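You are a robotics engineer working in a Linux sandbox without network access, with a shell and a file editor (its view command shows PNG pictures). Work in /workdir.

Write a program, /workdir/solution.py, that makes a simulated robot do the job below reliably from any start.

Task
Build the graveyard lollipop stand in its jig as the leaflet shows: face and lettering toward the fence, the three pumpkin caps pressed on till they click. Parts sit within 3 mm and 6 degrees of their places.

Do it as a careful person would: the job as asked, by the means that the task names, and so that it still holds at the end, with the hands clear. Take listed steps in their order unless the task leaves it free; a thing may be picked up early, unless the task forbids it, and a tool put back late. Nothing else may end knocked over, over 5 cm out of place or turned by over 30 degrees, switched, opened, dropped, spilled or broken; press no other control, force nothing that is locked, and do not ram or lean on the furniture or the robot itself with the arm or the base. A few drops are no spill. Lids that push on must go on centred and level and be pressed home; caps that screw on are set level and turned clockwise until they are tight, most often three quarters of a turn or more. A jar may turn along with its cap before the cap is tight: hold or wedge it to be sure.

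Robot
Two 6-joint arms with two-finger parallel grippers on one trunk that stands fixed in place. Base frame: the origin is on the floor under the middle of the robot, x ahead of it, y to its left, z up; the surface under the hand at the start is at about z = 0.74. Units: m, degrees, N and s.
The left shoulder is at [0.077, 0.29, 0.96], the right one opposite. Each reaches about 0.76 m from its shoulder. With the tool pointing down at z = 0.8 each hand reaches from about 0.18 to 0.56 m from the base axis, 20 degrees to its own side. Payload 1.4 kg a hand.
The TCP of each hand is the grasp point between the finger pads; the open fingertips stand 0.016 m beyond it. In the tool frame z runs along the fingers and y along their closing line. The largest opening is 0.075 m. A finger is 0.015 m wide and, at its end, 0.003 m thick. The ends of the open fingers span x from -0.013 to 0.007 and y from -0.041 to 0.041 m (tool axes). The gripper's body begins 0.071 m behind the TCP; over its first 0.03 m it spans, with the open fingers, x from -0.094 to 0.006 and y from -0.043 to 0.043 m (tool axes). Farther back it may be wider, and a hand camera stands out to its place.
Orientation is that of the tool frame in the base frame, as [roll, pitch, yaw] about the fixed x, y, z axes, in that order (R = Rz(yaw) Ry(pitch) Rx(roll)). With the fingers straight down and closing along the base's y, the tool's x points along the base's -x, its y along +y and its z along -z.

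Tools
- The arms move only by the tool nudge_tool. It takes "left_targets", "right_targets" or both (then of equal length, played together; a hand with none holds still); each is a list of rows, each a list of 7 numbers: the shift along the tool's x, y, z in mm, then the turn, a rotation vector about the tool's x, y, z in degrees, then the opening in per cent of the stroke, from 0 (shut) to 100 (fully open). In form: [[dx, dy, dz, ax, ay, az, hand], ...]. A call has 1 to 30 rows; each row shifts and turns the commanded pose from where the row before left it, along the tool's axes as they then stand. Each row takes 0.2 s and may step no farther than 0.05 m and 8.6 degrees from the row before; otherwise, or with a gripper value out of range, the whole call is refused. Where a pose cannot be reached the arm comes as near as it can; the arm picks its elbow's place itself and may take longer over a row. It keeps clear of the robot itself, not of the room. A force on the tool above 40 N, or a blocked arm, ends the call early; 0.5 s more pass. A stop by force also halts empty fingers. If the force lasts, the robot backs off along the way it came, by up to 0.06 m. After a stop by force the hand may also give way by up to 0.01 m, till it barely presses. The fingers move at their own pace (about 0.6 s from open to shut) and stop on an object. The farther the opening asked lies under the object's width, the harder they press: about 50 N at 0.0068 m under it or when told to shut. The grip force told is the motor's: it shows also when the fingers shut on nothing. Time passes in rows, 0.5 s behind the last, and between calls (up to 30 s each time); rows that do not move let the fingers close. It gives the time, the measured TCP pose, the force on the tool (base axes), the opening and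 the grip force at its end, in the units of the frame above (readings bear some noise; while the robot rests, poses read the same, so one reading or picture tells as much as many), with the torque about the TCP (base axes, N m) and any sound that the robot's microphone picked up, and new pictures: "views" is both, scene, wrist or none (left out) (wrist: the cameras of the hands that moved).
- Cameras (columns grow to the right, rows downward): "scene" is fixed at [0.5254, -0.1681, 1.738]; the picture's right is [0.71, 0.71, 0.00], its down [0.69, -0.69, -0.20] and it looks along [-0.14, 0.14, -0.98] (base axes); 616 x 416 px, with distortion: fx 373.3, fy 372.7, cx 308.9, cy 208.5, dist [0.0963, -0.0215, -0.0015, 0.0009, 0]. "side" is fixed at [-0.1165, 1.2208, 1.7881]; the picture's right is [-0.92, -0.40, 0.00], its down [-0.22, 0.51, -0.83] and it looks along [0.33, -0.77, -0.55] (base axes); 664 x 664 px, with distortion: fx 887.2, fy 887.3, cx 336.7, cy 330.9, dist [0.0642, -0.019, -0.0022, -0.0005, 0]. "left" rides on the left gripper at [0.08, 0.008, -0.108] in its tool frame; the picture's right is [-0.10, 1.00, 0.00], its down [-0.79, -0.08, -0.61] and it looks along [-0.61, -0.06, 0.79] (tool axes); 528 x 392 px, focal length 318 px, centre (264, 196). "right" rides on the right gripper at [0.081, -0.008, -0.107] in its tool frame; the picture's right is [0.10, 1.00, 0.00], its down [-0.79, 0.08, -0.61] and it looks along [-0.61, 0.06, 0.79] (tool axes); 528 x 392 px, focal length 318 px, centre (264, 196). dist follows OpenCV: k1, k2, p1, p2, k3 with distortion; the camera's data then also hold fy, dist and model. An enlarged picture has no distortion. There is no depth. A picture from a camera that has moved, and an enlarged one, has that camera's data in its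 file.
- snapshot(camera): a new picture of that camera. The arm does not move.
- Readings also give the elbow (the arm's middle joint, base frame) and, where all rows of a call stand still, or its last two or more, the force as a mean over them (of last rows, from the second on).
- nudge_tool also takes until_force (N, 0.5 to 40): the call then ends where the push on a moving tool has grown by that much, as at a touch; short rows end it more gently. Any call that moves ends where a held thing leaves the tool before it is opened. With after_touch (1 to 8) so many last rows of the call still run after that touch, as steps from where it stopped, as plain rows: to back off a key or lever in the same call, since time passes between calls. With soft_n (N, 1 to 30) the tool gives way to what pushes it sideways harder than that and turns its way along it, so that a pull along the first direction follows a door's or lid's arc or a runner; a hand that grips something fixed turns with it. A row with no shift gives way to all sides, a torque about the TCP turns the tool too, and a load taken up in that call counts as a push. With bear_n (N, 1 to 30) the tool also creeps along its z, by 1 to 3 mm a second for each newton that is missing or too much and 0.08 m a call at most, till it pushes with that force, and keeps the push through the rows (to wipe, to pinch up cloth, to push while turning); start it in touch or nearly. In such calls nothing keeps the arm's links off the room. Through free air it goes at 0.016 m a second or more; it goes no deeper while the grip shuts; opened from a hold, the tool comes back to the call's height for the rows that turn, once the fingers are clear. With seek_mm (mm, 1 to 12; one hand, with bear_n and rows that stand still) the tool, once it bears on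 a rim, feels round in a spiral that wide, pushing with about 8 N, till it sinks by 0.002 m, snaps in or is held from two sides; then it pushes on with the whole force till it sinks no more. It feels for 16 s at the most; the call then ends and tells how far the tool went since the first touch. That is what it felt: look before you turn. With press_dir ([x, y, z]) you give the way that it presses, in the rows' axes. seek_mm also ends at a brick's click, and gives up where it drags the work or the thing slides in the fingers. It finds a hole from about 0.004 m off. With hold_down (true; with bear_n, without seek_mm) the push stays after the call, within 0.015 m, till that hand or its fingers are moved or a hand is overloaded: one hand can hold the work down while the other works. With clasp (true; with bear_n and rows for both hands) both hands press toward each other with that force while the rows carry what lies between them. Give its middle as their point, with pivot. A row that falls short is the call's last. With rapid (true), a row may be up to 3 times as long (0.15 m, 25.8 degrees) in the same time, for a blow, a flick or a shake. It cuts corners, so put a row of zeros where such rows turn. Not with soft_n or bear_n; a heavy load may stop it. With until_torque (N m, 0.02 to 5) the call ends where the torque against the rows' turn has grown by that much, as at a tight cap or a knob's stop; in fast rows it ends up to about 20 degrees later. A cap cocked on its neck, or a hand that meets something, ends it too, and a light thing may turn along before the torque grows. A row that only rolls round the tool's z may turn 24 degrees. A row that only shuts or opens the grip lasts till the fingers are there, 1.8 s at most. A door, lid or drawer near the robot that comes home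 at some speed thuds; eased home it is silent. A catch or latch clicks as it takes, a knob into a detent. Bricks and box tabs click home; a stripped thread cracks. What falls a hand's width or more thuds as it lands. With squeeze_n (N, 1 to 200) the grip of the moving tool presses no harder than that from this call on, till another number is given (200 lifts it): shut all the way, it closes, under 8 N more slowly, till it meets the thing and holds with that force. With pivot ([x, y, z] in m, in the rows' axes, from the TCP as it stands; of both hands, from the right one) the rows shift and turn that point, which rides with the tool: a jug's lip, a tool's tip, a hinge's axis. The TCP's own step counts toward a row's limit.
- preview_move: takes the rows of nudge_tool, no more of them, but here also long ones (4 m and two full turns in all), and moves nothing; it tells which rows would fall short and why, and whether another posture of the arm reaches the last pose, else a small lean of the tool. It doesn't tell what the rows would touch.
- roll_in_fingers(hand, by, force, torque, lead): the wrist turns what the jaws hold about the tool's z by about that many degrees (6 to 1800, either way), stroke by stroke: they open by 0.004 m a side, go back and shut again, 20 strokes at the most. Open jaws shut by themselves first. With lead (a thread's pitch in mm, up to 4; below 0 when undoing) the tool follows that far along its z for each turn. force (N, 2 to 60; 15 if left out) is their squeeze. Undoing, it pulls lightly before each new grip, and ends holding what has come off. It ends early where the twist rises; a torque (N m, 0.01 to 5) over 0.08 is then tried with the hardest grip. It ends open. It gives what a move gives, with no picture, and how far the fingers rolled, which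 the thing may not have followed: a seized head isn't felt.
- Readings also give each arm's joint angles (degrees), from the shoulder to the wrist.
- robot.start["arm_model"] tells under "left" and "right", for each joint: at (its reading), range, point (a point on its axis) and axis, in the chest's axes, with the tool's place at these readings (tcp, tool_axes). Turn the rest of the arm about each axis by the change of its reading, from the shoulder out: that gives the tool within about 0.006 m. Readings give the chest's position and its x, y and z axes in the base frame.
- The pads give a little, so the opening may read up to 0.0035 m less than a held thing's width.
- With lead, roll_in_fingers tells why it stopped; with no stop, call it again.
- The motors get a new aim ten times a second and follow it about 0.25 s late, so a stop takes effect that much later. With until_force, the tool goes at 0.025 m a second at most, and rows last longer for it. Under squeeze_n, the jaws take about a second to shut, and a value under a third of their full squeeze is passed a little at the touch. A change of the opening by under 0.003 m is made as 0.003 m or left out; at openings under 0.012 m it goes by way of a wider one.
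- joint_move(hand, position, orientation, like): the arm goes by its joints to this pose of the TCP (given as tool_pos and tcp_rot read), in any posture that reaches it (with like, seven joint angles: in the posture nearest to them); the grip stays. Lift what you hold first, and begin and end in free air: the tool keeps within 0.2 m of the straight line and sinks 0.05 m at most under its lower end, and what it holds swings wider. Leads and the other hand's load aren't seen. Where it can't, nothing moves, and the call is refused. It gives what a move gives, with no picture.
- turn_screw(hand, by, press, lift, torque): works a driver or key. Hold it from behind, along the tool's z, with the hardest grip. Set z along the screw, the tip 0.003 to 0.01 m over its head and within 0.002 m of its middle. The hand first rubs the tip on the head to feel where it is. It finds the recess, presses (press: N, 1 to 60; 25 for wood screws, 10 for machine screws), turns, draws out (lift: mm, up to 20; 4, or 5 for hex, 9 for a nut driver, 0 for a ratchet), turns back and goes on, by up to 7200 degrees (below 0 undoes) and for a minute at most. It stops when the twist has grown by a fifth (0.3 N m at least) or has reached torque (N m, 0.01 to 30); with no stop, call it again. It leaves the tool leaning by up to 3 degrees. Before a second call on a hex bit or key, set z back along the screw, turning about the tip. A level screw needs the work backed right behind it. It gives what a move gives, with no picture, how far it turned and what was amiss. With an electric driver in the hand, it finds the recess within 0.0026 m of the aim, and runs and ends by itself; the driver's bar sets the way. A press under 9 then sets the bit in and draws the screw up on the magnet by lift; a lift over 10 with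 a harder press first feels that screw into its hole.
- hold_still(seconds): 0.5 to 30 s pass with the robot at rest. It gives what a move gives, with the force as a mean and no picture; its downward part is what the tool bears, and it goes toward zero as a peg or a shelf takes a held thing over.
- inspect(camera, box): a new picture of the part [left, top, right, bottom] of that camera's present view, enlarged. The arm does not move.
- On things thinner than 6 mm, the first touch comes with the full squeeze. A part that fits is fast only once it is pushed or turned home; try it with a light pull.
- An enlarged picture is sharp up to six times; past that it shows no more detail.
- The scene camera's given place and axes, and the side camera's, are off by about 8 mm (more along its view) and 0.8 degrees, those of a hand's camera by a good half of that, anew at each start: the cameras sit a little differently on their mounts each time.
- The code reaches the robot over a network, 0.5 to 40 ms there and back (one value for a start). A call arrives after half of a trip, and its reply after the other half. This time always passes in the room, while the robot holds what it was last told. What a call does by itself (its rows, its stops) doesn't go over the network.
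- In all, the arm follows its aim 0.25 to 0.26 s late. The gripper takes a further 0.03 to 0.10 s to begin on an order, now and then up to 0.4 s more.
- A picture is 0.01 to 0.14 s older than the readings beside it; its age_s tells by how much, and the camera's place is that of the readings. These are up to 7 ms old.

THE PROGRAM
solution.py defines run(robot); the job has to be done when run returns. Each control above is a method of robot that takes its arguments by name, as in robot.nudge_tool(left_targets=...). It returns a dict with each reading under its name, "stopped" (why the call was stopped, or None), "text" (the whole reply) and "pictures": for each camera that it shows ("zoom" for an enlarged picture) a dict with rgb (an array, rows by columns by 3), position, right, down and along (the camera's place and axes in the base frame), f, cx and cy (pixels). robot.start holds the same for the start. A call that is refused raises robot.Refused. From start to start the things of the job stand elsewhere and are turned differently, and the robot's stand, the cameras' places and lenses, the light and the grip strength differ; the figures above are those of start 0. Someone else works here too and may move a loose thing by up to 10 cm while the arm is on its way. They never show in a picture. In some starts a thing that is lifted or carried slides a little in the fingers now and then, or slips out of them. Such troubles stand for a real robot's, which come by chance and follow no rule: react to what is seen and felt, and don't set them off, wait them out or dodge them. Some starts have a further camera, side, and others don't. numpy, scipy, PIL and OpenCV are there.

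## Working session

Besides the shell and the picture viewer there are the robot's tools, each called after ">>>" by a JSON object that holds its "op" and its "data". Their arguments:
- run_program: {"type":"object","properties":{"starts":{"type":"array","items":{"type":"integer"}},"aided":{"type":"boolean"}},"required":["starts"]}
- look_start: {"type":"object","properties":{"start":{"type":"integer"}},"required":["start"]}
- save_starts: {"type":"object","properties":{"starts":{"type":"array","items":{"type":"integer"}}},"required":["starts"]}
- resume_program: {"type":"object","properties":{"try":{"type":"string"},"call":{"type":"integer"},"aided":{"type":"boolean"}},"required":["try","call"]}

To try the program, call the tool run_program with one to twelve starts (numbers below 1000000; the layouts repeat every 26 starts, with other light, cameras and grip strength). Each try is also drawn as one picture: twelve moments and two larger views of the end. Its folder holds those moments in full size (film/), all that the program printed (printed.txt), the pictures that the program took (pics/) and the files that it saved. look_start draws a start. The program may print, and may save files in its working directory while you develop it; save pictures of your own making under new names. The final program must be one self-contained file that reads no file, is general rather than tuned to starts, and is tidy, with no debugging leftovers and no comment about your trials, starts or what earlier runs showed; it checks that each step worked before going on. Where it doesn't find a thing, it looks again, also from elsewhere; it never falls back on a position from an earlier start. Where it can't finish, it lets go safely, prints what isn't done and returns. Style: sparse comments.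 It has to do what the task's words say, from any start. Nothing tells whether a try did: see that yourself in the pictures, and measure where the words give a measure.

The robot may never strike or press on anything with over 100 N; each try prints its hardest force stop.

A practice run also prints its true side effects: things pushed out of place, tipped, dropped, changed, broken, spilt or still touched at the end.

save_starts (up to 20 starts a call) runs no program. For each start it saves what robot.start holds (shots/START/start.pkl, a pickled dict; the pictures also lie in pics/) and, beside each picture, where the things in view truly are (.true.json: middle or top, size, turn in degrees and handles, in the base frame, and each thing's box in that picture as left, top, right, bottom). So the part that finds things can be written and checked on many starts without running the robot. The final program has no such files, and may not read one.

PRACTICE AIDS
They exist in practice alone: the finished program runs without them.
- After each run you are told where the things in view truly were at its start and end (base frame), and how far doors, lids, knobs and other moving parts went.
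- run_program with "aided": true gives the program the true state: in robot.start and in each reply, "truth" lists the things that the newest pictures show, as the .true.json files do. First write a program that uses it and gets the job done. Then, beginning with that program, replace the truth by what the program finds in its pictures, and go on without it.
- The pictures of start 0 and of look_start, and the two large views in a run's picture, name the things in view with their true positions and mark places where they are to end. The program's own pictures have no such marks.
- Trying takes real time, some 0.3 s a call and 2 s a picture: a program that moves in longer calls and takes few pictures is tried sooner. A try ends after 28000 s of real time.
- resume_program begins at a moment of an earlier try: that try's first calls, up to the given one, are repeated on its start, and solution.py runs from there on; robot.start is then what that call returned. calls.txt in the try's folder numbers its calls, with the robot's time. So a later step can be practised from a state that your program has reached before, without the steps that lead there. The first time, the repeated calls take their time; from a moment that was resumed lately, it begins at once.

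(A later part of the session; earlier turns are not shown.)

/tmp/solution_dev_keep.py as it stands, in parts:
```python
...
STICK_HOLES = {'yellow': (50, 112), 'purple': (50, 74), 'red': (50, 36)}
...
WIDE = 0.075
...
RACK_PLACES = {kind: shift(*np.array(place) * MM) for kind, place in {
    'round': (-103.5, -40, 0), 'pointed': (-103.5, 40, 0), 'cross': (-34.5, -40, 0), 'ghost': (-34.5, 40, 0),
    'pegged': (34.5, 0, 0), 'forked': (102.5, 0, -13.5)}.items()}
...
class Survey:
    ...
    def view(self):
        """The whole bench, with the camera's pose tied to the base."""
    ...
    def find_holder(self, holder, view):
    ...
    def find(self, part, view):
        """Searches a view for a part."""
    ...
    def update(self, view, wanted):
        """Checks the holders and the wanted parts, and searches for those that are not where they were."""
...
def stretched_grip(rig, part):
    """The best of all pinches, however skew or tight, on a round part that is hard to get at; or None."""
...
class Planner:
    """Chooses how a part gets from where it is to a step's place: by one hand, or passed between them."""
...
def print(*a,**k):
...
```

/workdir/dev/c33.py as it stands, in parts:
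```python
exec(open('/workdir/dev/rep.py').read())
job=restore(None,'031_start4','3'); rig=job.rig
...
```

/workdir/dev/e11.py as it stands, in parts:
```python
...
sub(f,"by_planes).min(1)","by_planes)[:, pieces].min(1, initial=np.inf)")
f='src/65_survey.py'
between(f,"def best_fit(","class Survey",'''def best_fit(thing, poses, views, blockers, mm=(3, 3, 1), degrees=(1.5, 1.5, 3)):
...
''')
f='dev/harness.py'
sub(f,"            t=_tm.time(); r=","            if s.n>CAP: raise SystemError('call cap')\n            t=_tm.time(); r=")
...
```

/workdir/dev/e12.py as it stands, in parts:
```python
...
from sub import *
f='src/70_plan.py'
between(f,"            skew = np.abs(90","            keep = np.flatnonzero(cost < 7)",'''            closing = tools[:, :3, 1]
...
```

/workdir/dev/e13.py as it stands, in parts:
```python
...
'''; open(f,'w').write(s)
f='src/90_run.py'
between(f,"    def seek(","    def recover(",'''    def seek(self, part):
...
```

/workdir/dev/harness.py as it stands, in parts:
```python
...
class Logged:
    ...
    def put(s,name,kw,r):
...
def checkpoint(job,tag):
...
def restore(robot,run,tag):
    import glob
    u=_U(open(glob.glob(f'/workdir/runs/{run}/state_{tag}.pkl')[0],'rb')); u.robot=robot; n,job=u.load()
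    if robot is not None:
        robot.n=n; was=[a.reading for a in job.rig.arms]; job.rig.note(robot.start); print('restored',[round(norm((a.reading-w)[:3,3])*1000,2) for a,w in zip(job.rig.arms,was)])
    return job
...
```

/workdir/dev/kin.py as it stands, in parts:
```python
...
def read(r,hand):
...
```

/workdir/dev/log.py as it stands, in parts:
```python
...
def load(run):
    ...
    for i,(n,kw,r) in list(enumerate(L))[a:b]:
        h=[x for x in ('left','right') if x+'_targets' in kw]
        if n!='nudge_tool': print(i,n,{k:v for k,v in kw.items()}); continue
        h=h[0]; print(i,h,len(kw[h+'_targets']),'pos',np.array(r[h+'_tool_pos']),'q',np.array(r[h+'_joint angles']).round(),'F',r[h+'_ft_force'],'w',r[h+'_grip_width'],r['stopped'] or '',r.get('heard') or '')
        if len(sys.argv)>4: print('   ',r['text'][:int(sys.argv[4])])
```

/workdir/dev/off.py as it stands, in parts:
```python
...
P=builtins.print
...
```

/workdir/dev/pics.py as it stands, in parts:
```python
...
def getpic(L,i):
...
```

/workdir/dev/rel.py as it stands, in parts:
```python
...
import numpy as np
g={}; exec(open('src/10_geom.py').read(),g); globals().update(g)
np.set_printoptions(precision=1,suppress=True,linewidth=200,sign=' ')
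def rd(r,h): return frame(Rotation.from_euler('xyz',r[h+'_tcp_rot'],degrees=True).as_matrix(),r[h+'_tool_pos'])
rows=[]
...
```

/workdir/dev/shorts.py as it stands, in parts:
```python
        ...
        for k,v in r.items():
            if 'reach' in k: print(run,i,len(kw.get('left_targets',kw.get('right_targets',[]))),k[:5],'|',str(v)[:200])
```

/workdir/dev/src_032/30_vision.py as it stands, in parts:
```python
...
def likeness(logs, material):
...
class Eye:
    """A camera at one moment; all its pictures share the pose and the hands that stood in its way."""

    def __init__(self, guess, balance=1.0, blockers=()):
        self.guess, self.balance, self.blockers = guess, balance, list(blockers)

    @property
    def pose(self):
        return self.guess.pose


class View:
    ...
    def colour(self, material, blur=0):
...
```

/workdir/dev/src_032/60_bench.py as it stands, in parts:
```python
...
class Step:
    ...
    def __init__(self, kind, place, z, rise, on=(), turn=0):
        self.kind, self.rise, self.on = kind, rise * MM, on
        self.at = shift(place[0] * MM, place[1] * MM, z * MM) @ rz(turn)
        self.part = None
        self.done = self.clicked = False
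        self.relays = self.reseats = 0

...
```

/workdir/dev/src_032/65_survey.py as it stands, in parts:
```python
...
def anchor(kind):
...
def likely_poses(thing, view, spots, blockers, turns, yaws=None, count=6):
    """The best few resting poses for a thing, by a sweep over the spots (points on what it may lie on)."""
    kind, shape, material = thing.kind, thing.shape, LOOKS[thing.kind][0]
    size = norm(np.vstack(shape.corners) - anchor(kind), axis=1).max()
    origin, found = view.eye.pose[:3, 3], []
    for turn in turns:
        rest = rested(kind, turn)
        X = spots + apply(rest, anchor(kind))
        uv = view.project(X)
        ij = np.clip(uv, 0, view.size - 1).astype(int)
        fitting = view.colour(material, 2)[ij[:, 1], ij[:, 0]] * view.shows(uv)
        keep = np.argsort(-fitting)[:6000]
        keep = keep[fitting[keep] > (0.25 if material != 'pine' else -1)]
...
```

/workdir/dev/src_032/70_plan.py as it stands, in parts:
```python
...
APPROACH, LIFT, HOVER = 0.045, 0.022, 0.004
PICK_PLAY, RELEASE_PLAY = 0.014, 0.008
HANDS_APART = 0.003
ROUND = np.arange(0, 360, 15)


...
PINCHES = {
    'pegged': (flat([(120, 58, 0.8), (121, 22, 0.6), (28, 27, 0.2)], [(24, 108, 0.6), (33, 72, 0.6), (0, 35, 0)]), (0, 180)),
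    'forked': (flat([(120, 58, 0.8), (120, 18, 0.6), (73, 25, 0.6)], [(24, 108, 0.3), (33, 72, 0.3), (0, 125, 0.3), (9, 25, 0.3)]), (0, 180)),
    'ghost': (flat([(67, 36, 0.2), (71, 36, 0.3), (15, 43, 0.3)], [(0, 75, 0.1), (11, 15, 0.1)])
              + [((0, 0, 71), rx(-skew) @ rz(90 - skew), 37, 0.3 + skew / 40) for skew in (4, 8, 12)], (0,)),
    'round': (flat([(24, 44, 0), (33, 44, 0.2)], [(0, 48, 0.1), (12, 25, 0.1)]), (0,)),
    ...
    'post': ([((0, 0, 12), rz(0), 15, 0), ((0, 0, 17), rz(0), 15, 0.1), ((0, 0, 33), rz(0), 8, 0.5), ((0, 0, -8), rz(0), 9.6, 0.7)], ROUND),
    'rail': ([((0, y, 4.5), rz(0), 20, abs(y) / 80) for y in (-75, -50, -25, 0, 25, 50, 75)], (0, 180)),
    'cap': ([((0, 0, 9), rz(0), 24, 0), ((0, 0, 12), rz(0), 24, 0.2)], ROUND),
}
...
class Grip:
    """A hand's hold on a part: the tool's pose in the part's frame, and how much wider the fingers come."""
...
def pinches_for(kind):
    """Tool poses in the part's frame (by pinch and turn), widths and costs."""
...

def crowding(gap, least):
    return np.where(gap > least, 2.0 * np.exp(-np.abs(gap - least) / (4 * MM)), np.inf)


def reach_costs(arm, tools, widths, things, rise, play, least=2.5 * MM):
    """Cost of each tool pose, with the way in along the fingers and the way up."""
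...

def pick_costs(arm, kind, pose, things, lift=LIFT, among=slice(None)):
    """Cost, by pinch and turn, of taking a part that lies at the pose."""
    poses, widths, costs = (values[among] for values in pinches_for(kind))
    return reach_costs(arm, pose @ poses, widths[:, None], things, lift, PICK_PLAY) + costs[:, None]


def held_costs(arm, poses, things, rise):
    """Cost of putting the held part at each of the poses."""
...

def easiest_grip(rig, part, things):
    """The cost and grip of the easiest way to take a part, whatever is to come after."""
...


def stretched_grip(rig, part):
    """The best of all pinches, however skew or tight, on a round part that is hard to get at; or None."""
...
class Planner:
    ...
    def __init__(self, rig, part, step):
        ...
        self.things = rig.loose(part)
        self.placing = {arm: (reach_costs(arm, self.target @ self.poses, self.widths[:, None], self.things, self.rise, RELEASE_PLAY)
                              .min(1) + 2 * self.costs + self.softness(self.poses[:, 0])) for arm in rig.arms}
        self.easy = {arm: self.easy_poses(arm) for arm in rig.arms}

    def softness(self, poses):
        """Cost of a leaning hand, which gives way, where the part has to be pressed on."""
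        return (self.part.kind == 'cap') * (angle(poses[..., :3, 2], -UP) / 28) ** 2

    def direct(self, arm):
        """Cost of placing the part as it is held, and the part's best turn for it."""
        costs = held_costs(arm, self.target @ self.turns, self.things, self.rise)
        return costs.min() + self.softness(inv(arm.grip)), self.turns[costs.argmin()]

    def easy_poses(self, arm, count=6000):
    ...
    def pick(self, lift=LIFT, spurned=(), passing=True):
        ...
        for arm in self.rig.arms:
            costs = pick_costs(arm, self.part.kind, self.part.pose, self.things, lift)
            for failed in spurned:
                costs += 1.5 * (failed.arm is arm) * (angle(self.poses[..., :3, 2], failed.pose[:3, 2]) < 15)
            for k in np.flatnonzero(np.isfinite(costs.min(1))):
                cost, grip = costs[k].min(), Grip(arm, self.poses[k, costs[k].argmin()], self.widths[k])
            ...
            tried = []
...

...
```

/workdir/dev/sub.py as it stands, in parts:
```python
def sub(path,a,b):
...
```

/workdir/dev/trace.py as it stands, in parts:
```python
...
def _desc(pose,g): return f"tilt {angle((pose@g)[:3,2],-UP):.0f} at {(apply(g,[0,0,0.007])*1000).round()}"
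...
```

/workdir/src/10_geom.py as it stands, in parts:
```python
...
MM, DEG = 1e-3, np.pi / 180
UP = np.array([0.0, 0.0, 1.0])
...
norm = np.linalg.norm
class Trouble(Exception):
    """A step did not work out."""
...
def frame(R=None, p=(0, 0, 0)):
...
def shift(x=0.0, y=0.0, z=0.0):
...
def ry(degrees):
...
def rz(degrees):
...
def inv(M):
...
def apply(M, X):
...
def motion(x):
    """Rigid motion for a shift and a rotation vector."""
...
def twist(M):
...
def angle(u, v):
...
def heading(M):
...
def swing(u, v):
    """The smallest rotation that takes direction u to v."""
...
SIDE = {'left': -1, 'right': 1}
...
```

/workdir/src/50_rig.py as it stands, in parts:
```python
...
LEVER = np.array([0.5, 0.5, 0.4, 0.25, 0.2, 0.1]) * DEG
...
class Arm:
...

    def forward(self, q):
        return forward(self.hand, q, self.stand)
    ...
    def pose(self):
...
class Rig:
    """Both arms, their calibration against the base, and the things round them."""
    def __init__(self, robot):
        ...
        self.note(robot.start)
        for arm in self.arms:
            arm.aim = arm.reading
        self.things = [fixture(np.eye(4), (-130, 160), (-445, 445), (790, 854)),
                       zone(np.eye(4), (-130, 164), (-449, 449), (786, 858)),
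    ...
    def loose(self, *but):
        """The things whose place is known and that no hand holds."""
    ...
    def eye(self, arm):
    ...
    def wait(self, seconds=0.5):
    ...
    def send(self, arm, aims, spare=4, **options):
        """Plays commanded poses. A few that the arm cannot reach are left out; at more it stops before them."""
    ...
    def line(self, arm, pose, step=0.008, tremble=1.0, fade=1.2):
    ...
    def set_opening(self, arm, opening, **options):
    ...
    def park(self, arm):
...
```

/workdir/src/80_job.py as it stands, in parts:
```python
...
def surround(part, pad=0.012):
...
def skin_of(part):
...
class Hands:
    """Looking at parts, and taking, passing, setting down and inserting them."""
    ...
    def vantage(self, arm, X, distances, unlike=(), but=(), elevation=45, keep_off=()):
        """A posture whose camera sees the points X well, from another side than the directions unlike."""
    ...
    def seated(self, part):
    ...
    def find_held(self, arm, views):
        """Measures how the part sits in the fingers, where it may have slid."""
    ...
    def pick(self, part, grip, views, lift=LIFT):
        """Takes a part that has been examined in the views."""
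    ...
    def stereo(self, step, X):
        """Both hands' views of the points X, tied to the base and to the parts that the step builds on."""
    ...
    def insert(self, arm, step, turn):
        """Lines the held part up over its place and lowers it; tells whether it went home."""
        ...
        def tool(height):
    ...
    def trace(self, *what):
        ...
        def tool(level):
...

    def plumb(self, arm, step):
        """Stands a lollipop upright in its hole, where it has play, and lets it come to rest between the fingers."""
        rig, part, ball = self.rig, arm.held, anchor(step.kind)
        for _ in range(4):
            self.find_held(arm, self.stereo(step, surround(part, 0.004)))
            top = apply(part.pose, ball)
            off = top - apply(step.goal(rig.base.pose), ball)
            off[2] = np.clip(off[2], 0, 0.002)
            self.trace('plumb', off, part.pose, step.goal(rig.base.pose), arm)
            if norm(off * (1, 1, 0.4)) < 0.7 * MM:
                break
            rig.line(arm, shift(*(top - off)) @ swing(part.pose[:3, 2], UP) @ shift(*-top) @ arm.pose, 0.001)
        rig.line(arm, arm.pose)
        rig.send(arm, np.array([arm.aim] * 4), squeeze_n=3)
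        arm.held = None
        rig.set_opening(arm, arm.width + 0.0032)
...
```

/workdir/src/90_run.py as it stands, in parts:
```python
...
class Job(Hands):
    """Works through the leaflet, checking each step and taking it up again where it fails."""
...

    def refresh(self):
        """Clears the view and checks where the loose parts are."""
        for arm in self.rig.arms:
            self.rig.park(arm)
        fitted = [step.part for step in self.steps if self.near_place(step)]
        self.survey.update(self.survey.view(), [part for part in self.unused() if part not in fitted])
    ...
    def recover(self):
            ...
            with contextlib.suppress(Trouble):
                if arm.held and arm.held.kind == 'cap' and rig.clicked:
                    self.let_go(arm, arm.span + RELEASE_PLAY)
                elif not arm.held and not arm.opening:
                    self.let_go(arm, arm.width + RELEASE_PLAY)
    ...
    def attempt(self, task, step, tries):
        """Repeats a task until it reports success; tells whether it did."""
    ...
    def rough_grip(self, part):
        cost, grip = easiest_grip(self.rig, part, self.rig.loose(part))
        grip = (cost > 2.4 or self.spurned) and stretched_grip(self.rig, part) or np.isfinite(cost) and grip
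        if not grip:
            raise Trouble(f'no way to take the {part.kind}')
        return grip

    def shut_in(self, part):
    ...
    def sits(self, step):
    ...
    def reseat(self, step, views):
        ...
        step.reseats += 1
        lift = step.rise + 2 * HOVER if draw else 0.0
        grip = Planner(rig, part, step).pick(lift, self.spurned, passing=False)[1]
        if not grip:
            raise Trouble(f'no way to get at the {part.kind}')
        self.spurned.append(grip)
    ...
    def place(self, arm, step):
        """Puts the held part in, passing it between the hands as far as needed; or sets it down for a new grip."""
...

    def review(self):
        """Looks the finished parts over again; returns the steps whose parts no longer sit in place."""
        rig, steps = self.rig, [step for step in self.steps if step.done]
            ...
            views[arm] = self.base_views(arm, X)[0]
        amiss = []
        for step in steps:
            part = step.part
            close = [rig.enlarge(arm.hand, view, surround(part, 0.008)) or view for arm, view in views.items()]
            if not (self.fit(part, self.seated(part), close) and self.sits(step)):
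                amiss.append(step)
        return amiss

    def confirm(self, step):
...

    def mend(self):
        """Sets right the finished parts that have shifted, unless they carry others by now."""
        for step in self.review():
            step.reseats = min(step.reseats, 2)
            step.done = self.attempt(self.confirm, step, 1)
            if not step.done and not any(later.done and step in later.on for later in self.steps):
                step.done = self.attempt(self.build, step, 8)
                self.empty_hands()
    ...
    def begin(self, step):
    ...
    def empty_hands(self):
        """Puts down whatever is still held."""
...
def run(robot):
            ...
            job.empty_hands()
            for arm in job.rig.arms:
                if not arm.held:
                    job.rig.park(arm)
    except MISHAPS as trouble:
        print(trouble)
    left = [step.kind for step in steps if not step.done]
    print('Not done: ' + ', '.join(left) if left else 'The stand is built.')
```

```bash
cd /workdir && cat > dev/offs.py <<'EOF'
# offs.py RUN... : reading minus true command at the end of long (travel) moves and at snapshots
import sys; sys.path.insert(0,'dev')
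from log import load
import numpy as np
g={}; exec(open('src/10_geom.py').read(),g); globals().update(g)
np.set_printoptions(precision=1,suppress=True,linewidth=200)
def rd(r,h): return frame(Rotation.from_euler('xyz',r[h+'_tcp_rot'],degrees=True).as_matrix(),r[h+'_tool_pos'])
for run in sys.argv[1:]:
    L=load(run); cmd={h:rd(L[0][2],h) for h in SIDE}; A=[]; moved={}
    for i,(n,kw,r) in enumerate(L):
        if n=='nudge_tool':
            h='left' if 'left_targets' in kw else 'right'; rows=np.array(kw[h+'_targets'])
            for row in rows: cmd[h]=cmd[h]@motion(np.array(row[:6])*np.repeat([MM,DEG],3))
            if r['stopped']: cmd[h]=rd(r,h)
            if any('reach' in k for k in r): break
            if len(rows)<30 and len(rows)>3:
                d=(rd(r,h)[:3,3]-cmd[h][:3,3])*1000; A.append(np.r_[d,np.linalg.norm(twist(inv(cmd[h])@rd(r,h))[3:])/DEG,i])
    A=np.array(A); N=np.linalg.norm(A[:,:3],axis=1)
    print(run,len(A),'z pct',np.percentile(A[:,2],[1,5,50,90,95]),'norm',np.percentile(N,[50,90,95,98]),'rot',np.percentile(A[:,3],[50,90,98]))
    big=A[N>15]; print('   ',' '.join(f'{int(a[4])}:{np.linalg.norm(a[:3]):.0f}' for a in big)[:420])
EOF
python3 dev/offs.py 032_start3 032_start14 032_start27 032_start30 032_start11 032_start13 032_start33
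```

```text
032_start3 643 z pct [-6.8 -4.9 -1.   2.9  7. ] norm [ 3.1  6.2  8.7 36.1] rot [0.6 1.1 6.1]
    142:22 263:41 356:42 416:43 470:37 577:32 648:36 766:20 941:28 1001:35 1106:33 1168:28 1358:21 1451:31 1538:29 1608:27 1673:23 1739:40 1810:37 1901:23 2067:36 2069:60 2131:69 2133:110 2197:45 2199:73 2201:92
032_start14 494 z pct [-4.6 -3.  -0.2  3.3  6.4] norm [ 2.8  4.8  7.6 39.4] rot [0.3 0.6 6.5]
    149:34 275:40 363:47 426:45 501:46 564:37 653:50 760:49 851:49 913:45 1013:39 1158:38 1224:39 1307:34 1376:35 1443:37 1540:42 1627:46
032_start27 481 z pct [-4.6 -3.6 -0.3  3.3  8.5] norm [ 2.5  5.1  9.5 24.4] rot [0.4 0.6 3.8]
    366:34 433:25 523:36 614:31 737:17 822:16 958:17 1028:20 1163:24 1327:35 1329:55 1388:65 1390:108 1457:42 1459:68
032_start30 592 z pct [-4.7 -3.4 -0.2  3.3  8.1] norm [ 3.5  6.2  8.9 36.7] rot [0.4 0.8 6.2]
    230:19 233:18 235:32 363:35 495:35 583:36 706:43 790:44 905:39 981:41 1059:36 1148:33 1217:31 1284:32 1351:35 1417:30 1482:32 1579:41 1668:41 1753:19 1863:39 1865:66 1946:78 1948:129 2010:54 2012:91
032_start11 492 z pct [-5.3 -4.3 -1.2  1.2  5.3] norm [ 3.   6.   7.9 29.2] rot [0.4 0.7 4.5]
    201:16 323:30 424:39 541:23 566:22 642:30 702:29 794:17 859:25 985:15 1048:19 1123:29 1187:24 1355:46 1357:76 1428:50 1430:85 1488:33 1490:61 1612:23
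032_start13 480 z pct [-5.7 -4.2 -0.5  2.4  6.6] norm [ 2.9  5.9  8.  37.8] rot [0.4 0.8 6.1]
    202:38 330:34 398:46 481:46 564:38 680:36 756:30 823:37 890:32 961:30 1038:33 1107:39 1198:37 1295:17 1418:38 1420:68 1496:79 1498:129 1565:64 1567:105
032_start33 596 z pct [-8.2 -6.7 -1.3  2.3  8.1] norm [ 3.1  8.   9.5 41.8] rot [0.4 0.7 6.7]
    148:35 256:36 350:44 476:28 536:35 622:44 717:25 796:27 861:29 925:17 990:28 1059:28 1131:34 1236:34 1324:28 1408:33 1559:46 1561:76 1644:59 1646:100 1774:42 1776:71 1822:45 1824:80 1826:107 1828:132 1830:153 1947:30
```

```bash
cd /workdir && for s in 3 5 12; do echo == $s; ls runs/034_start$s | wc -l; tail -2 runs/034_start$s/trace.txt | cut -c1-150; tail -1 runs/034_start$s/calls.txt 2>/dev/null | cut -c1-200; ls -l --time-style=+%H:%M runs/034_start$s/trace.txt runs/034_start$s/log.pkl| cut -c24-; done; dmesg 2>/dev/null | tail -3; du -sh runs; ls -l --time-style=+%H:%M runs/034_start{6,14}/trace.txt | cut -c24-
```

```text
== 3
5
    find post (np.float64(0.72), array([182., 176.,  -3.]), 0)
    find post (np.float64(0.69), array([-289.,  333.,   -3.]), 0)
t 3408889 16:16 runs/034_start3/log.pkl
t     399 16:17 runs/034_start3/trace.txt
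== 5
6
    find post (np.float64(0.73), array([-118.,  153.,   -3.]), 0)
    find post (np.float64(0.72), array([-192.,  163.,   -3.]), 0)
t 3702391 16:16 runs/034_start5/log.pkl
t     479 16:17 runs/034_start5/trace.txt
== 12
5
    find post (np.float64(0.95), array([ 60., 289.,  -3.]), 0)
    find post (np.float64(0.84), array([-174.,  145.,   -3.]), 0)
t 3399218 16:16 runs/034_start12/log.pkl
t     398 16:17 runs/034_start12/trace.txt
9.0G	runs
t 24668 16:56 runs/034_start14/trace.txt
t 39381 17:17 runs/034_start6/trace.txt
```

```bash
cd /workdir && rm -rf runs/00[2-9]_* runs/01?_* runs/02[0-7]_* && du -sh runs && cat > /tmp/mem.py <<'EOF'
import resource
exec(open('/workdir/dev/rep.py').read())
def rss(t): P(t,resource.getrusage(resource.RUSAGE_SELF).ru_maxrss//1024,'MB',round(time.process_time()))
rss('load')
import pickle
f=open('/workdir/runs/034_start14/log.pkl','rb'); L=[pickle.load(f) for _ in range(200)]
job=restore(None,'034_start14','2')
i0=[i for i,(n,kw,r) in enumerate(L) if n=='snapshot' and kw['camera']=='scene'][1]
class R:
    i=i0
    def snapshot(s,**k): s.i=i0; return {'pictures':{'scene':getpic(L,i0)}}
    def inspect(s,**k):
        if L[s.i+1][0]=='inspect': s.i+=1
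        return {'pictures':{'zoom':getpic(L,s.i)}}
    n=0
job.rig.robot=R(); rss('log')
v=job.survey.view(); rss('view'); P(v.raw.shape)
for t in [*job.survey.holders.values(),*job.survey.parts]: t.lost=True
for p in job.survey.parts: p.racked=p.kind in RACK_PLACES
for h in job.survey.holders.values(): job.survey.find_holder(h,v); rss(h.kind)
for p in job.survey.parts:
    if p.lost: job.survey.find(p,v); rss(p.kind)
st=job.steps[2]; st.part=[p for p in job.survey.parts if p.kind=='yellow'][0]
Planner(job.rig,st.part,st).pick(); rss('plan')
job.vantage(job.rig.arms[0],skin_of(st.part),(0.2,0.3)); rss('vant')
stretched_grip(job.rig,st.part); rss('stretch')
EOF
python3 /tmp/mem.py | tr '\n' ';'; sed -n '/^class View/,/^def straightened/p' src/30_vision.py | head -70; sed -n '/def score/,/^class\|^def/p' src/30_vision.py | head -24
```

```text
7.8G	runs
load 96 MB 1;log 97 MB 1;view 369 MB 1;(1017, 1116, 3);leaflet 370 MB 2;rack 464 MB 4;tray 464 MB 6;yellow 501 MB 7;purple 519 MB 8;red 548 MB 9;post 563 MB 11;post 563 MB 12;post 563 MB 14;rail 568 MB 16;cap 585 MB 17;cap 585 MB 17;cap 585 MB 17;plan 767 MB 19;vant 767 MB 20;stretch 894 MB 43;class View:
    def __init__(self, picture, eye):
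        self.eye, self.f = eye, picture['f']
        self.centre = np.array([picture['cx'], picture['cy']])
        self.size = np.array(picture['rgb'].shape[1::-1])
        self.picture, self.raw = picture, picture['rgb']
        self.rgb = cv2.GaussianBlur((self.raw * eye.balance).astype(np.float32), (0, 0), 0.8)
        self.logs = np.log(self.rgb + 8)
        self.maps = {}

    def pixels(self, local):
        return self.centre + self.f * local[..., :2] / np.maximum(local[..., 2:], 1e-3)

    def project(self, X):
        return self.pixels(apply(inv(self.eye.pose), X))

    def ground(self, uv, z):
        """Where the rays through these pixels meet the level z."""
        ray = np.concatenate([(uv - self.centre) / self.f, np.ones(np.shape(uv)[:-1] + (1,))], -1)
        ray = ray @ self.eye.pose[:3, :3].T
        return self.eye.pose[:3, 3] + ray * (z - self.eye.pose[2, 3]) / ray[..., 2:]

    def shows(self, uv, margin=3):
        return ((uv > margin) & (uv < self.size - margin)).all(-1)

    def colour(self, material, blur=0):
        if (material, blur) not in self.maps:
            self.maps[material, blur] = (cv2.GaussianBlur(self.colour(material), (0, 0), blur) if blur
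                                         else likeness(self.logs, material))
        return self.maps[material, blur]

    def contrast(self, blur):
        """Edge strength in eight directions, widened by blur."""
        if blur not in self.maps:
            if blur:
                width = np.ones((2 * int(blur / 2) + 1,) * 2, np.uint8)
                layers = [cv2.GaussianBlur(cv2.dilate(m, width), (0, 0), 0.7 * blur) for m in self.contrast(0)]
            else:
                smooth = cv2.GaussianBlur(np.log(self.rgb + 20), (0, 0), 1.0)
                gx, gy = (cv2.Sobel(smooth, cv2.CV_32F, i, 1 - i) / 8 for i in (1, 0))
                xx, xy, yy = (gx * gx).sum(2), (gx * gy).sum(2), (gy * gy).sum(2)
                power = xx + yy + 1e-9
                layers = []
                for a in np.arange(8) * np.pi / 8:
                    share = (xx * np.cos(a) ** 2 + xy * np.sin(2 * a) + yy * np.sin(a) ** 2) / power
                    layers.append((share ** 6 * power / (power + 0.06 ** 2)).astype(np.float32))
            self.maps[blur] = np.array(layers)
        return self.maps[blur]


def hidden(origin, X, blockers):
    """Which of the points X lie behind one of the (shape, pose) blockers."""
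    out = np.zeros(len(X), bool)
    length = norm(X - origin, axis=1)
    rays = unit(X - origin)
    for shape, pose in blockers:
        to = apply(pose, shape.middle) - origin
        near = ~out & (norm(np.cross(rays, to), axis=1) < shape.radius) & (norm(to) - shape.radius < length)
        if near.any():
            depth = shape.cast(apply(inv(pose), origin), rays[near] @ pose[:3, :3])[0]
            out[near] = depth < length[near] - 1.5 * MM
    return out


RIM, FOLD, MARK = range(3)


class Outline:
    """Points along the edges that a shape shows in a view, with normals that point outward."""

    def score(self, poses, blur):
        """How well the picture agrees with the outline at each pose, summed over its points."""
        view = self.view
        pick = np.arange(0, len(self), max(1, len(self) // 100))
        local = (inv(view.eye.pose) @ poses).astype(np.float32)
        uv = view.pixels(self.X[pick].astype(np.float32) @ local[:, :3, :3].transpose(0, 2, 1) + local[:, None, :3, 3])
        shown = view.shows(uv, 1)
        n = self.normal[pick]
        turn = np.round(np.arctan2(n[:, 1], n[:, 0]) * 8 / np.pi).astype(int) % 8
        ij = np.clip(uv, 0, view.size - 1).astype(int)
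        total = view.contrast(blur)[turn, ij[..., 1], ij[..., 0]]
        inward = -n * np.where(self.kind[pick] == MARK, -1, 1)[:, None] * (1.5 + blur)
        for material in set(self.material[pick]):
            of = self.material[pick] == material
            colour = view.colour(material, 0.6 * blur)
            total[:, of] += 0.7 * sample(colour, uv[:, of] + inward[of])
            total[:, of] -= 0.5 * sample(colour, uv[:, of] - inward[of]) * (self.kind[pick][of] != FOLD)
        return np.average(np.where(shown, total, 0.35), 1, np.where(self.kind[pick] == FOLD, 0.5, 1)) * len(self)

    def match(self, reach):
        """Offset along each normal to the likeliest edge within reach (pixels), and its strength."""
        view, gap = self.view, 8
        steps = np.arange(-2 * np.ceil(reach) - gap, 2 * np.ceil(reach) + gap + 1) / 2
        uv = self.uv[:, None] + steps[:, None] * self.normal[:, None]
```

```bash
cd /workdir && git status 2>/dev/null | head -1; sed -i '/^st=job.steps/,$d' /tmp/mem.py && cat >> /tmp/mem.py <<'EOF'
P({str(k):(m.nbytes>>20,str(m.dtype)) for k,m in v.maps.items()})
EOF
python3 /tmp/mem.py | tail -1; sed -n '/^def likeness/,/^class View/p' src/30_vision.py; grep -n "rebase\|\.aim" src/*.py
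```

```text
{'0': (34, 'float32'), '12.0': (34, 'float32'), "(np.str_('green'), 0)": (4, 'float32'), "(np.str_('green'), np.float64(7.199999999999999))": (4, 'float32'), '6.0': (34, 'float32'), "(np.str_('green'), np.float64(3.5999999999999996))": (4, 'float32'), '3.0': (34, 'float32'), "(np.str_('green'), np.float64(1.7999999999999998))": (4, 'float32'), '1.5': (34, 'float32'), "(np.str_('green'), np.float64(0.8999999999999999))": (4, 'float32'), "('paper', 0)": (4, 'float32'), "('paper', 2)": (4, 'float32'), "(np.str_('paper'), 3.5999999999999996)": (4, 'float32'), "(np.str_('paper'), np.float64(1.7999999999999998))": (4, 'float32'), "(np.str_('paper'), np.float64(0.8999999999999999))": (4, 'float32'), "('pine', 0)": (4, 'float32'), "('pine', 2)": (4, 'float32'), "(np.str_('white'), 0)": (4, 'float32'), "(np.str_('white'), 3.5999999999999996)": (4, 'float32'), "(np.str_('wood'), 0)": (4, 'float32'), "(np.str_('wood'), 3.5999999999999996)": (4, 'float32'), "(np.str_('bark'), 0)": (4, 'float32'), "(np.str_('bark'), 3.5999999999999996)": (4, 'float32'), "(np.str_('pine'), 3.5999999999999996)": (4, 'float32'), "(np.str_('stone'), 0)": (4, 'float32'), "(np.str_('stone'), 3.5999999999999996)": (4, 'float32'), "(np.str_('white'), np.float64(1.7999999999999998))": (4, 'float32'), "(np.str_('wood'), np.float64(1.7999999999999998))": (4, 'float32'), "(np.str_('bark'), np.float64(1.7999999999999998))": (4, 'float32'), "(np.str_('pine'), np.float64(1.7999999999999998))": (4, 'float32'), "(np.str_('stone'), np.float64(1.7999999999999998))": (4, 'float32'), "(np.str_('white'), np.float64(0.8999999999999999))": (4, 'float32'), "(np.str_('wood'), np.float64(0.8999999999999999))": (4, 'float32'), "(np.str_('bark'), np.float64(0.8999999999999999))": (4, 'float32'), "(np.str_('pine'), np.float64(0.8999999999999999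))": (4, 'float32'), "(np.str_('stone'), np.float64(0.8999999999999999))": (4, 'float32'), "('yellow', 0)": (4, 'float32'), "('yellow', 2)": (4, 'float32'), "(np.str_('yellow'), 3.5999999999999996)": (4, 'float32'), "(np.str_('stick'), 0)": (4, 'float32'), "(np.str_('stick'), 3.5999999999999996)": (4, 'float32'), "(np.str_('yellow'), np.float64(1.7999999999999998))": (4, 'float32'), "(np.str_('stick'), np.float64(1.7999999999999998))": (4, 'float32'), "(np.str_('yellow'), np.float64(0.8999999999999999))": (4, 'float32'), "(np.str_('stick'), np.float64(0.8999999999999999))": (4, 'float32'), "('purple', 0)": (4, 'float32'), "('purple', 2)": (4, 'float32'), "(np.str_('purple'), 3.5999999999999996)": (4, 'float32'), "(np.str_('purple'), np.float64(1.7999999999999998))": (4, 'float32'), "(np.str_('purple'), np.float64(0.8999999999999999))": (4, 'float32'), "('red', 0)": (4, 'float32'), "('red', 2)": (4, 'float32'), "(np.str_('red'), 3.5999999999999996)": (4, 'float32'), "(np.str_('red'), np.float64(1.7999999999999998))": (4, 'float32'), "(np.str_('red'), np.float64(0.8999999999999999))": (4, 'float32'), "('black', 0)": (4, 'float32'), "('black', 2)": (4, 'float32'), "(np.str_('black'), 1.7999999999999998)": (4, 'float32'), "(np.str_('black'), np.float64(0.8999999999999999))": (4, 'float32'), "(np.str_('black'), 3.5999999999999996)": (4, 'float32'), "('orange', 0)": (4, 'float32'), "('orange', 2)": (4, 'float32'), "(np.str_('orange'), 1.7999999999999998)": (4, 'float32'), "(np.str_('orange'), np.float64(0.8999999999999999))": (4, 'float32')}
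def likeness(logs, material):
    red, blue, red_tol, blue_tol, dark, bright = COLOURS[material]
    r, g, b = logs[..., 0], logs[..., 1], logs[..., 2]
    level = (r + g + b) / 3
    off = (np.maximum(dark - level, 0) + np.maximum(level - bright, 0)) / 0.15
    return np.exp(-0.5 * (((r - g - red) / red_tol) ** 2 + ((b - g - blue) / blue_tol) ** 2 + off ** 2))


def sample(image, uv):
    uv = (uv - 0.5).astype(np.float32)
    return cv2.remap(image, uv[..., 0], uv[..., 1], cv2.INTER_LINEAR, borderMode=cv2.BORDER_REPLICATE)


class Eye:
    """A camera at one moment; all its pictures share the pose and the hands that stood in its way."""

    def __init__(self, guess, balance=1.0, blockers=()):
        self.guess, self.balance, self.blockers = guess, balance, list(blockers)

    @property
    def pose(self):
        return self.guess.pose


class View:
src/50_rig.py:55:        self.held = self.grip = self.span = self.aim = None
src/50_rig.py:86:        q = true_joints(self.hand, inverse(self.hand, self.aim), self.errors)
src/50_rig.py:152:            arm.aim = arm.reading
src/50_rig.py:264:            steps, heads = rows_through(arm.aim, aims)
src/50_rig.py:278:                arm.aim, arm.stopped = arm.reading, True
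src/50_rig.py:280:            arm.aim = functools.reduce(np.matmul, motion(steps[:30]), arm.aim)
src/50_rig.py:319:            arm.aim = arm.reading
src/50_rig.py:325:            self.send(arm, np.array([arm.aim] * 3), **options)
src/50_rig.py:427:        arm.aim = arm.reading
src/50_rig.py:430:            arm.aim = arm.reading
src/80_job.py:417:        rig.send(arm, np.array([arm.aim] * 4), squeeze_n=3)
```

```bash
cd /workdir && grep -n "maps" src/*.py | grep -v "^src/30" ; python3 - <<'EOF'
import sys; sys.path.insert(0,'dev')
from sub import sub, between
f='src/30_vision.py'
s=open(f).read()
s=s.replace("        self.maps = {}\n","        self.colours, self.contrasts = {}, {}\n")
s=s.replace('''        if (material, blur) not in self.maps:
            self.maps[material, blur] = (cv2.GaussianBlur(self.colour(material), (0, 0), blur) if blur
                                         else likeness(self.logs, material))
        return self.maps[material, blur]''','''        if (material, blur) not in self.colours:
            self.colours[material, blur] = (cv2.GaussianBlur(self.colour(material), (0, 0), blur) if blur
                                            else likeness(self.logs, material))
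        return self.colours[material, blur]''')
s=s.replace('self.maps','self.contrasts')
open(f,'w').write(s)
sub('src/65_survey.py','''    origin, found = view.eye.pose[:3, 3], []
''','''    origin, found = view.eye.pose[:3, 3], []
    view.colours.clear()
''')

f='src/50_rig.py'
sub(f,"self.held = self.grip = self.span = self.aim = None","self.held = self.grip = self.span = self.aim = self.sent = None")
sub(f,"""        for arm in self.arms:
            arm.aim = arm.reading
        self.things""","""        for arm in self.arms:
            arm.aim = arm.sent = arm.reading
        self.things""")
sub(f,"arm.aim, arm.stopped = arm.reading, True","arm.aim, arm.sent, arm.stopped = arm.reading, arm.reading, True")
sub(f,"""            arm.aim = functools.reduce(np.matmul, motion(steps[:30]), arm.aim)
""","""            moved = functools.reduce(np.matmul, motion(steps[:30]))
            arm.aim, arm.sent = arm.aim @ moved, arm.sent @ moved
""")
s=open(f).read()
assert s.count('arm.aim = arm.reading\n')==3
s=s.replace('arm.aim = arm.reading\n','arm.allow_for_lag()\n')
open(f,'w').write(s)
sub(f,'''    def forward(self, q):''','''    def allow_for_lag(self):
        """Has further moves count from where the arm has come to rest, unless something is holding it off."""
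        self.aim = self.reading if norm((self.reading - self.sent)[:3, 3]) < 0.016 else self.sent

    def forward(self, q):''')

f='src/80_job.py'
s=open(f).read()
a=s.index('    def plumb(self')
s=s[:a]+'''    def plumb(self, arm, step):
        """Stands a lollipop upright in its hole, where it has play, and lets it come to rest between the fingers."""
        rig, part, ball = self.rig, arm.held, anchor(step.kind)
        for moves_left in (3, 2, 1, 0):
            self.find_held(arm, self.stereo(step, surround(part, 0.004)))
            top, goal = apply(part.pose, ball), apply(step.goal(rig.base.pose), ball + MM * UP)
            self.trace('plumb', top - goal, part.pose, step.goal(rig.base.pose), arm)
            if norm((top - goal) * (1, 1, 0.3)) < 0.7 * MM or not moves_left:
                break
            rig.line(arm, shift(*goal) @ swing(part.pose[:3, 2], UP) @ shift(*-top) @ arm.pose, 0.001)
        rig.send(arm, np.array([arm.aim] * 4), squeeze_n=3)
        arm.held = None
        rig.set_opening(arm, arm.width + 0.0032)
        rig.wait(2)
'''
open(f,'w').write(s)

f='src/70_plan.py'
sub(f,'''        self.placing = {arm: (reach_costs(arm, self.target @ self.poses, self.widths[:, None], self.things, self.rise, RELEASE_PLAY)
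                              .min(1) + 2 * self.costs + self.softness(self.poses[:, 0])) for arm in rig.arms}
''','''        tools = self.target @ self.poses
        self.placing = {arm: (reach_costs(arm, tools, self.widths[:, None], self.things, self.rise, RELEASE_PLAY)
                              + self.drawback(tools)).min(1) + 2 * self.costs for arm in rig.arms}
''')
sub(f,'''    def softness(self, poses):
        """Cost of a leaning hand, which gives way, where the part has to be pressed on."""
        return (self.part.kind == 'cap') * (angle(poses[..., :3, 2], -UP) / 28) ** 2
''','''    def drawback(self, tools):
        """A leaning hand gives way as it presses a cap on; from skew fingers a lollipop tips into its hole's corner."""
        if self.part.kind in STICK_HOLES:
            return 1.2 * np.abs(np.sin(2 * closing_bearing(inv(self.target) @ tools) * DEG))
        return (self.part.kind == 'cap') * (angle(tools[..., :3, 2], -UP) / 28) ** 2
''')
sub(f,'''        costs = held_costs(arm, self.target @ self.turns, self.things, self.rise)
        return costs.min() + self.softness(inv(arm.grip)), self.turns[costs.argmin()]
''','''        turns = self.turns @ rz(-closing_bearing(inv(arm.grip))) if self.part.kind in STICK_HOLES else self.turns
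        poses = self.target @ turns
        costs = held_costs(arm, poses, self.things, self.rise) + self.drawback(poses @ inv(arm.grip))
        return costs.min(), turns[costs.argmin()]
''')
sub(f,'''def crowding(gap, least):''','''def closing_bearing(tools):
    return np.arctan2(tools[..., 1, 1], tools[..., 0, 1]) / DEG


def crowding(gap, least):''')
sub(f,'''            costs = pick_costs(arm, self.part.kind, self.part.pose, self.things, lift)
''','''            costs = pick_costs(arm, self.part.kind, self.part.pose, self.things, lift)
            costs += 0 if lift else self.drawback(self.part.pose @ self.poses)
''')
sub(f,'''def pick_costs(arm, kind, pose, things, lift=LIFT, among=slice(None)):''','''def pick_costs(arm, kind, pose, things, lift=LIFT, among=slice(None), fit=(PICK_PLAY,)):''')
sub(f,"things, lift, PICK_PLAY) + costs[:, None]","things, lift, *fit) + costs[:, None]")
s=open(f).read()
a=s.index('def easiest_grip'); b=s.index('def stretched_grip')
s=s[:a]+'''def shunned(arm, poses, spurned):
    """Cost of grips that come from the same side as ones that have failed."""
    return sum(1.5 * (failed.arm is arm) * (angle(poses[..., :3, 2], failed.pose[:3, 2]) < 15) for failed in spurned)


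def easiest_grip(rig, part, things, spurned=(), fit=(PICK_PLAY,)):
    """The cost and grip of the easiest way to take a part, whatever is to come after."""
    poses, widths, _ = pinches_for(part.kind)
    costs = np.array([pick_costs(arm, part.kind, part.pose, things, fit=fit) + shunned(arm, poses, spurned)
                      for arm in rig.arms])
    hand, k, turn = np.unravel_index(costs.argmin(), costs.shape)
    return costs.min(), Grip(rig.arms[hand], poses[k, turn], widths[k], fit[0])


'''+s[b:]
open(f,'w').write(s)
sub(f,'''            for failed in spurned:
                costs += 1.5 * (failed.arm is arm) * (angle(self.poses[..., :3, 2], failed.pose[:3, 2]) < 15)
''','''            costs += shunned(arm, self.poses, spurned)
''')
sub(f,'''HANDS_APART = 0.003
''','''HANDS_APART = 0.003
TIGHT_FITS = (0.009, 0.5 * MM), (0.006, -1.5 * MM), (0.006, -3.5 * MM)
''')
sub(f,'''    'rail': ([((0, y, 4.5), rz(0), 20, abs(y) / 80) for y in (-75, -50, -25, 0, 25, 50, 75)], (0, 180)),
''','''    'rail': ([((0, y, 4.5), axes, width, abs(y) / 80 + cost) for y in (-115, -95, -75, -50, -25, 0, 25, 50, 75, 95, 115)
              for axes, width, cost in ((rz(0), 20, 0), (ry(90), 9, 0.4))], (0, 180)),
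''')

f='src/90_run.py'
sub(f,'''        cost, grip = easiest_grip(self.rig, part, self.rig.loose(part))
        grip = (cost > 2.4 or self.spurned) and stretched_grip(self.rig, part) or np.isfinite(cost) and grip
        if not grip:
            raise Trouble(f'no way to take the {part.kind}')
        return grip
''','''        """Any grip that gets the part off the bench, with less room round the fingers if need be."""
        for fit in (PICK_PLAY,), *TIGHT_FITS:
            cost, grip = easiest_grip(self.rig, part, self.rig.loose(part), self.spurned, fit)
            skew = (cost > 2.4 or self.spurned) and fit[0] == PICK_PLAY and stretched_grip(self.rig, part)
            print('      rough', fit, round(cost, 1))  # dev
            if skew or np.isfinite(cost):
                return skew or grip
        raise Trouble(f'no way to take the {part.kind}')
''')
sub(f,'''        lift = step.rise + 2 * HOVER if draw else 0.0
''','''        lift = step.rise + 2 * HOVER if draw else 0.0
        if PINCHES[step.kind][1] is ROUND:
            part.put(part.pose @ rz(-heading(inv(rig.base.pose) @ part.pose)))
''')
sub(f,'''    def review(self):
        """Looks the finished parts over again; returns the steps whose parts no longer sit in place."""''','''    def review(self, _):
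        """Looks the finished parts over again and notes which of them no longer sit in place."""''')
sub(f,'''        amiss = []
        for step in steps:''','''        for step in steps:''')
sub(f,'''            if not (self.fit(part, self.seated(part), close) and self.sits(step)):
                amiss.append(step)
        return amiss
''','''            step.doubted = not (self.fit(part, self.seated(part), close) and self.sits(step))
        return True
''')
sub(f,'''    def mend(self):
        """Sets right the finished parts that have shifted, unless they carry others by now."""
        for step in self.review():
            step.reseats = min(step.reseats, 2)
            step.done = self.attempt(self.confirm, step, 1)
''','''    def mend(self):
        """Sets right the finished parts that have shifted, unless they carry others by now."""
        self.attempt(self.review, self.steps[0], 3)
        for step in [step for step in self.steps if step.doubted]:
            step.reseats, step.doubted = min(step.reseats, 2), False
            step.done = self.attempt(self.confirm, step, 1)
''')
sub(f,'''    def refresh(self):
        """Clears the view and checks where the loose parts are."""
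        for arm in self.rig.arms:
            self.rig.park(arm)
''','''    def stand_back(self, _=None):
        for arm in self.rig.arms:
            if not arm.held:
                self.rig.park(arm)
        return True

    def refresh(self):
        """Clears the view and checks where the loose parts are."""
        self.stand_back()
''')
sub(f,'''            for arm in job.rig.arms:
                if not arm.held:
                    job.rig.park(arm)
''','''            job.attempt(job.stand_back, steps[-1], 3)
''')
sub('src/60_bench.py','self.done = self.clicked = False','self.done = self.clicked = self.doubted = False')
sub('dev/harness.py',"    if robot is not None:\n","    for a in job.rig.arms: a.sent=getattr(a,'sent',a.aim)\n    for s in job.steps: s.doubted=False\n    if robot is not None:\n")
EOF
grep -n "def heading" -A3 src/10_geom.py; grep -n "def swing" -A5 src/10_geom.py; sed -n '/^def attempt\|    def attempt/,/return False/p' src/90_run.py
```

```text
100:def heading(M):
101-    return np.arctan2(M[1, 0], M[0, 0]) / DEG
102-
103-
104:def swing(u, v):
105-    """The smallest rotation that takes direction u to v."""
106-    return motion(np.r_[0, 0, 0, unit(np.cross(u, v)) * angle(u, v) * DEG])
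107-
108-
109-def between(A, B, n):
    def attempt(self, task, step, tries):
        """Repeats a task until it reports success; tells whether it did."""
        self.spurned = []
        for _ in range(tries):
            try:
                if task(step):
                    return True
            except MISHAPS as trouble:
                print(f'{step.kind}: {trouble}')
                if not isinstance(trouble, Trouble): print('Traceback', _tb.format_exc()[-500:])  # dev
                step.clicked |= self.rig.clicked and step.kind == 'cap'
                self.recover()
        return False
```

```bash
cd /workdir && python3 - <<'EOF'
import sys,re; sys.path.insert(0,'dev')
from sub import sub, between
sub('src/70_plan.py','(-115, -95, -75, -50, -25, 0, 25, 50, 75, 95, 115)','(0, 25, 50, 75, 95, 115)')
f='src/90_run.py'
sub(f,'''    def attempt(self, task, step, tries):''','''    def attempt(self, tries, task, *arguments):''')
sub(f,'''                if task(step):''','''                if task(*arguments):''')
sub(f,'''                print(f'{step.kind}: {trouble}')
''','''                print(trouble)
''')
sub(f,'''                step.clicked |= self.rig.clicked and step.kind == 'cap'
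''','')
sub(f,'''                if arm.held and arm.held.kind == 'cap' and rig.clicked:
''','''                if arm.held and arm.held.kind == 'cap' and rig.clicked:
                    next(step for step in self.steps if step.part is arm.held).clicked = True
''')
sub(f,'def stand_back(self, _=None)','def stand_back(self)')
sub(f,'def review(self, _)','def review(self)')
sub(f,'self.attempt(self.review, self.steps[0], 3)','self.attempt(3, self.review)')
sub(f,'job.attempt(job.stand_back, steps[-1], 3)','job.attempt(3, job.stand_back)')
s=open(f).read()
s=re.sub(r'self\.attempt\((self\.\w+), step, (\d+)\)',r'self.attempt(\2, \1, step)',s)
open(f,'w').write(s)
EOF
grep -n "attempt(" src/*.py
cat > dev/slips.py <<'EOF'

import random as _rnd
_rnd.seed()
_pick=Hands.pick; _travel=Rig.travel; _build=Job.build; _armed={}; _cnt=[0]
def _pick2(s,part,grip,views,lift=LIFT):
    _pick(s,part,grip,views,lift)
    if lift and not getattr(part,'dropped',False): _armed[grip.arm.hand]=part
Hands.pick=_pick2
def _travel2(s,arm,way):
    part=_armed.pop(arm.hand,None)
    if part is None or part is not arm.held or way is None: return _travel(s,arm,way)
    part.dropped=True
    d=np.r_[0,np.cumsum(norm(np.diff(way,axis=0)*LEVER,axis=1))]; u=_rnd.uniform(0.1,0.9)*d[-1]
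    _travel(s,arm,np.vstack([way[d<u],[np.interp(u,d,way[:,j]) for j in range(6)]]))
    print('   INJECT',part.kind,'at',(apply(inv(s.base.pose)@part.pose,part.shape.middle)*1000).round(),'tilt',round(angle(part.pose[:3,2],UP)))
    s.set_opening(arm,min(arm.span+0.012,WIDE)); s.wait(1); s.set_opening(arm,0); arm.stopped=True; _cnt[0]+=1; _armed['cp']=part
    raise Trouble(' injected')
Rig.travel=_travel2
def _build2(s,step):
    if _armed.pop('cp',None): checkpoint(s,f'slip{s.steps.index(step)}')
    return _build(s,step)
Job.build=_build2
def _w2(s):
    for k in WHICH:
        step=s.steps[k]
        if step.done: continue
        s.begin(step); step.done=all(u.done for u in step.on) and s.attempt(8,s.build,step)
        print('Not d: step' if not step.done else ' OK step',k,step.kind)
        s.empty_hands()
    raise SystemExit
Job.work=_w2
_run0=run
def run(robot):
    try: _run0(robot)
    except SystemExit: pass
EOF
echo 'WHICH=(0,1,5,6,7,8)' > /tmp/which.py; ./build.sh dev/trace.py dev/slips.py /tmp/which.py dev/harness.py && python3 - <<'EOF'
exec(open('/workdir/dev/rep.py').read())
t=time.time(); P({k:len(pinches_for(k)[1]) for k in PINCHES},time.time()-t)
job=restore(None,'032_start14','12'); rig=job.rig
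for k,kind in ((12,'rail'),):
    st=job.steps[k]; part=[p for p in job.survey.parts if p.kind==kind][0]
    t=time.time(); c,g=Planner(rig,part,st).pick(); P(c,g.width,_desc(part.pose,g.pose),time.time()-t)
    # the rail on the jig strip next to the base
    part.put(rig.base.pose@shift(-0.0865,0.0,-0.012)); t=time.time(); g=job.rough_grip(part); P(g.play,g.width,_desc(part.pose,g.pose),time.time()-t)
for run in ('032_start14','032_start3','032_start30','032_start27'):
  for k in (2,3,4):
    job=restore(None,run,str(k)); rig=job.rig; st=job.steps[k]; part=[p for p in job.survey.parts if p.kind==st.kind][0]
    pl=Planner(rig,part,st); c,g=pl.pick(); g.arm.held,g.arm.grip,g.arm.span=part,inv(g.pose),g.width
    c2,turn=pl.direct(g.arm); tool=pl.target@turn@g.pose
    P(run,st.kind,round(c,1),g.arm.hand,g.width,round(c2,1),'bearing',round(closing_bearing(inv(pl.target)@tool)),'tilt',round(angle(tool[:3,2],-UP)), {a.hand:round(v.min(),1) for a,v in pl.placing.items()})
EOF
```

```text
src/90_run.py:79:    def attempt(self, tries, task, *arguments):
src/90_run.py:271:        self.attempt(3, self.review)
src/90_run.py:274:            step.done = self.attempt(1, self.confirm, step)
src/90_run.py:276:                step.done = self.attempt(8, self.build, step)
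src/90_run.py:282:                self.attempt(10, self.bring_forward, step)
src/90_run.py:288:            step.done = all(under.done for under in step.on) and self.attempt(14, self.build, step)
src/90_run.py:346:            job.attempt(3, job.stand_back)
2855 solution.py
{'pegged': 1404, 'forked': 1652, 'ghost': 1360, 'round': 1440, 'pointed': 1434, 'cross': 1156, 'post': 365, 'rail': 2282, 'cap': 288, 'yellow': 589, 'purple': 589, 'red': 589} 10.280816793441772
2.093008754522505 0.02 tilt 30 at [-0.  0.  5.] 1.88944673538208
0.006 0.02 tilt 10 at [-0. -1. 10.] 2.645561695098877
032_start14 yellow 2.7 left 0.026000000000000002 0.1 bearing 90 tilt 70 {'left': np.float64(0.6), 'right': np.float64(0.7)}
032_start14 purple 8.4 left 0.026000000000000002 inf bearing 0 tilt 130 {'left': np.float64(6.7), 'right': np.float64(3.3)}
032_start14 red 3.5 right 0.026000000000000002 0.3 bearing 90 tilt 70 {'left': np.float64(1.7), 'right': np.float64(1.7)}
032_start3 yellow 4.7 left 0.004 inf bearing 0 tilt 80 {'left': np.float64(0.6), 'right': np.float64(0.6)}
032_start3 purple 6.0 right 0.004 inf bearing 0 tilt 80 {'left': np.float64(1.8), 'right': np.float64(1.7)}
032_start3 red 6.2 left 0.004 inf bearing 0 tilt 80 {'left': np.float64(2.3), 'right': np.float64(1.7)}
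032_start30 yellow 4.3 right 0.026000000000000002 0.0 bearing 90 tilt 70 {'left': np.float64(0.6), 'right': np.float64(0.6)}
032_start30 purple 7.3 left 0.026000000000000002 inf bearing 0 tilt 110 {'left': np.float64(6.8), 'right': np.float64(3.2)}
032_start30 red 4.4 right 0.026000000000000002 0.7 bearing 90 tilt 70 {'left': np.float64(2.9), 'right': np.float64(2.6)}
032_start27 yellow 3.4 left 0.026000000000000002 0.9 bearing 180 tilt 40 {'left': np.float64(0.6), 'right': np.float64(0.6)}
032_start27 purple 6.7 right 0.026000000000000002 1.3 bearing 90 tilt 70 {'left': np.float64(1.7), 'right': np.float64(1.1)}
032_start27 red 4.0 left 0.026000000000000002 0.4 bearing 0 tilt 70 {'left': np.float64(1.3), 'right': np.float64(1.3)}
```

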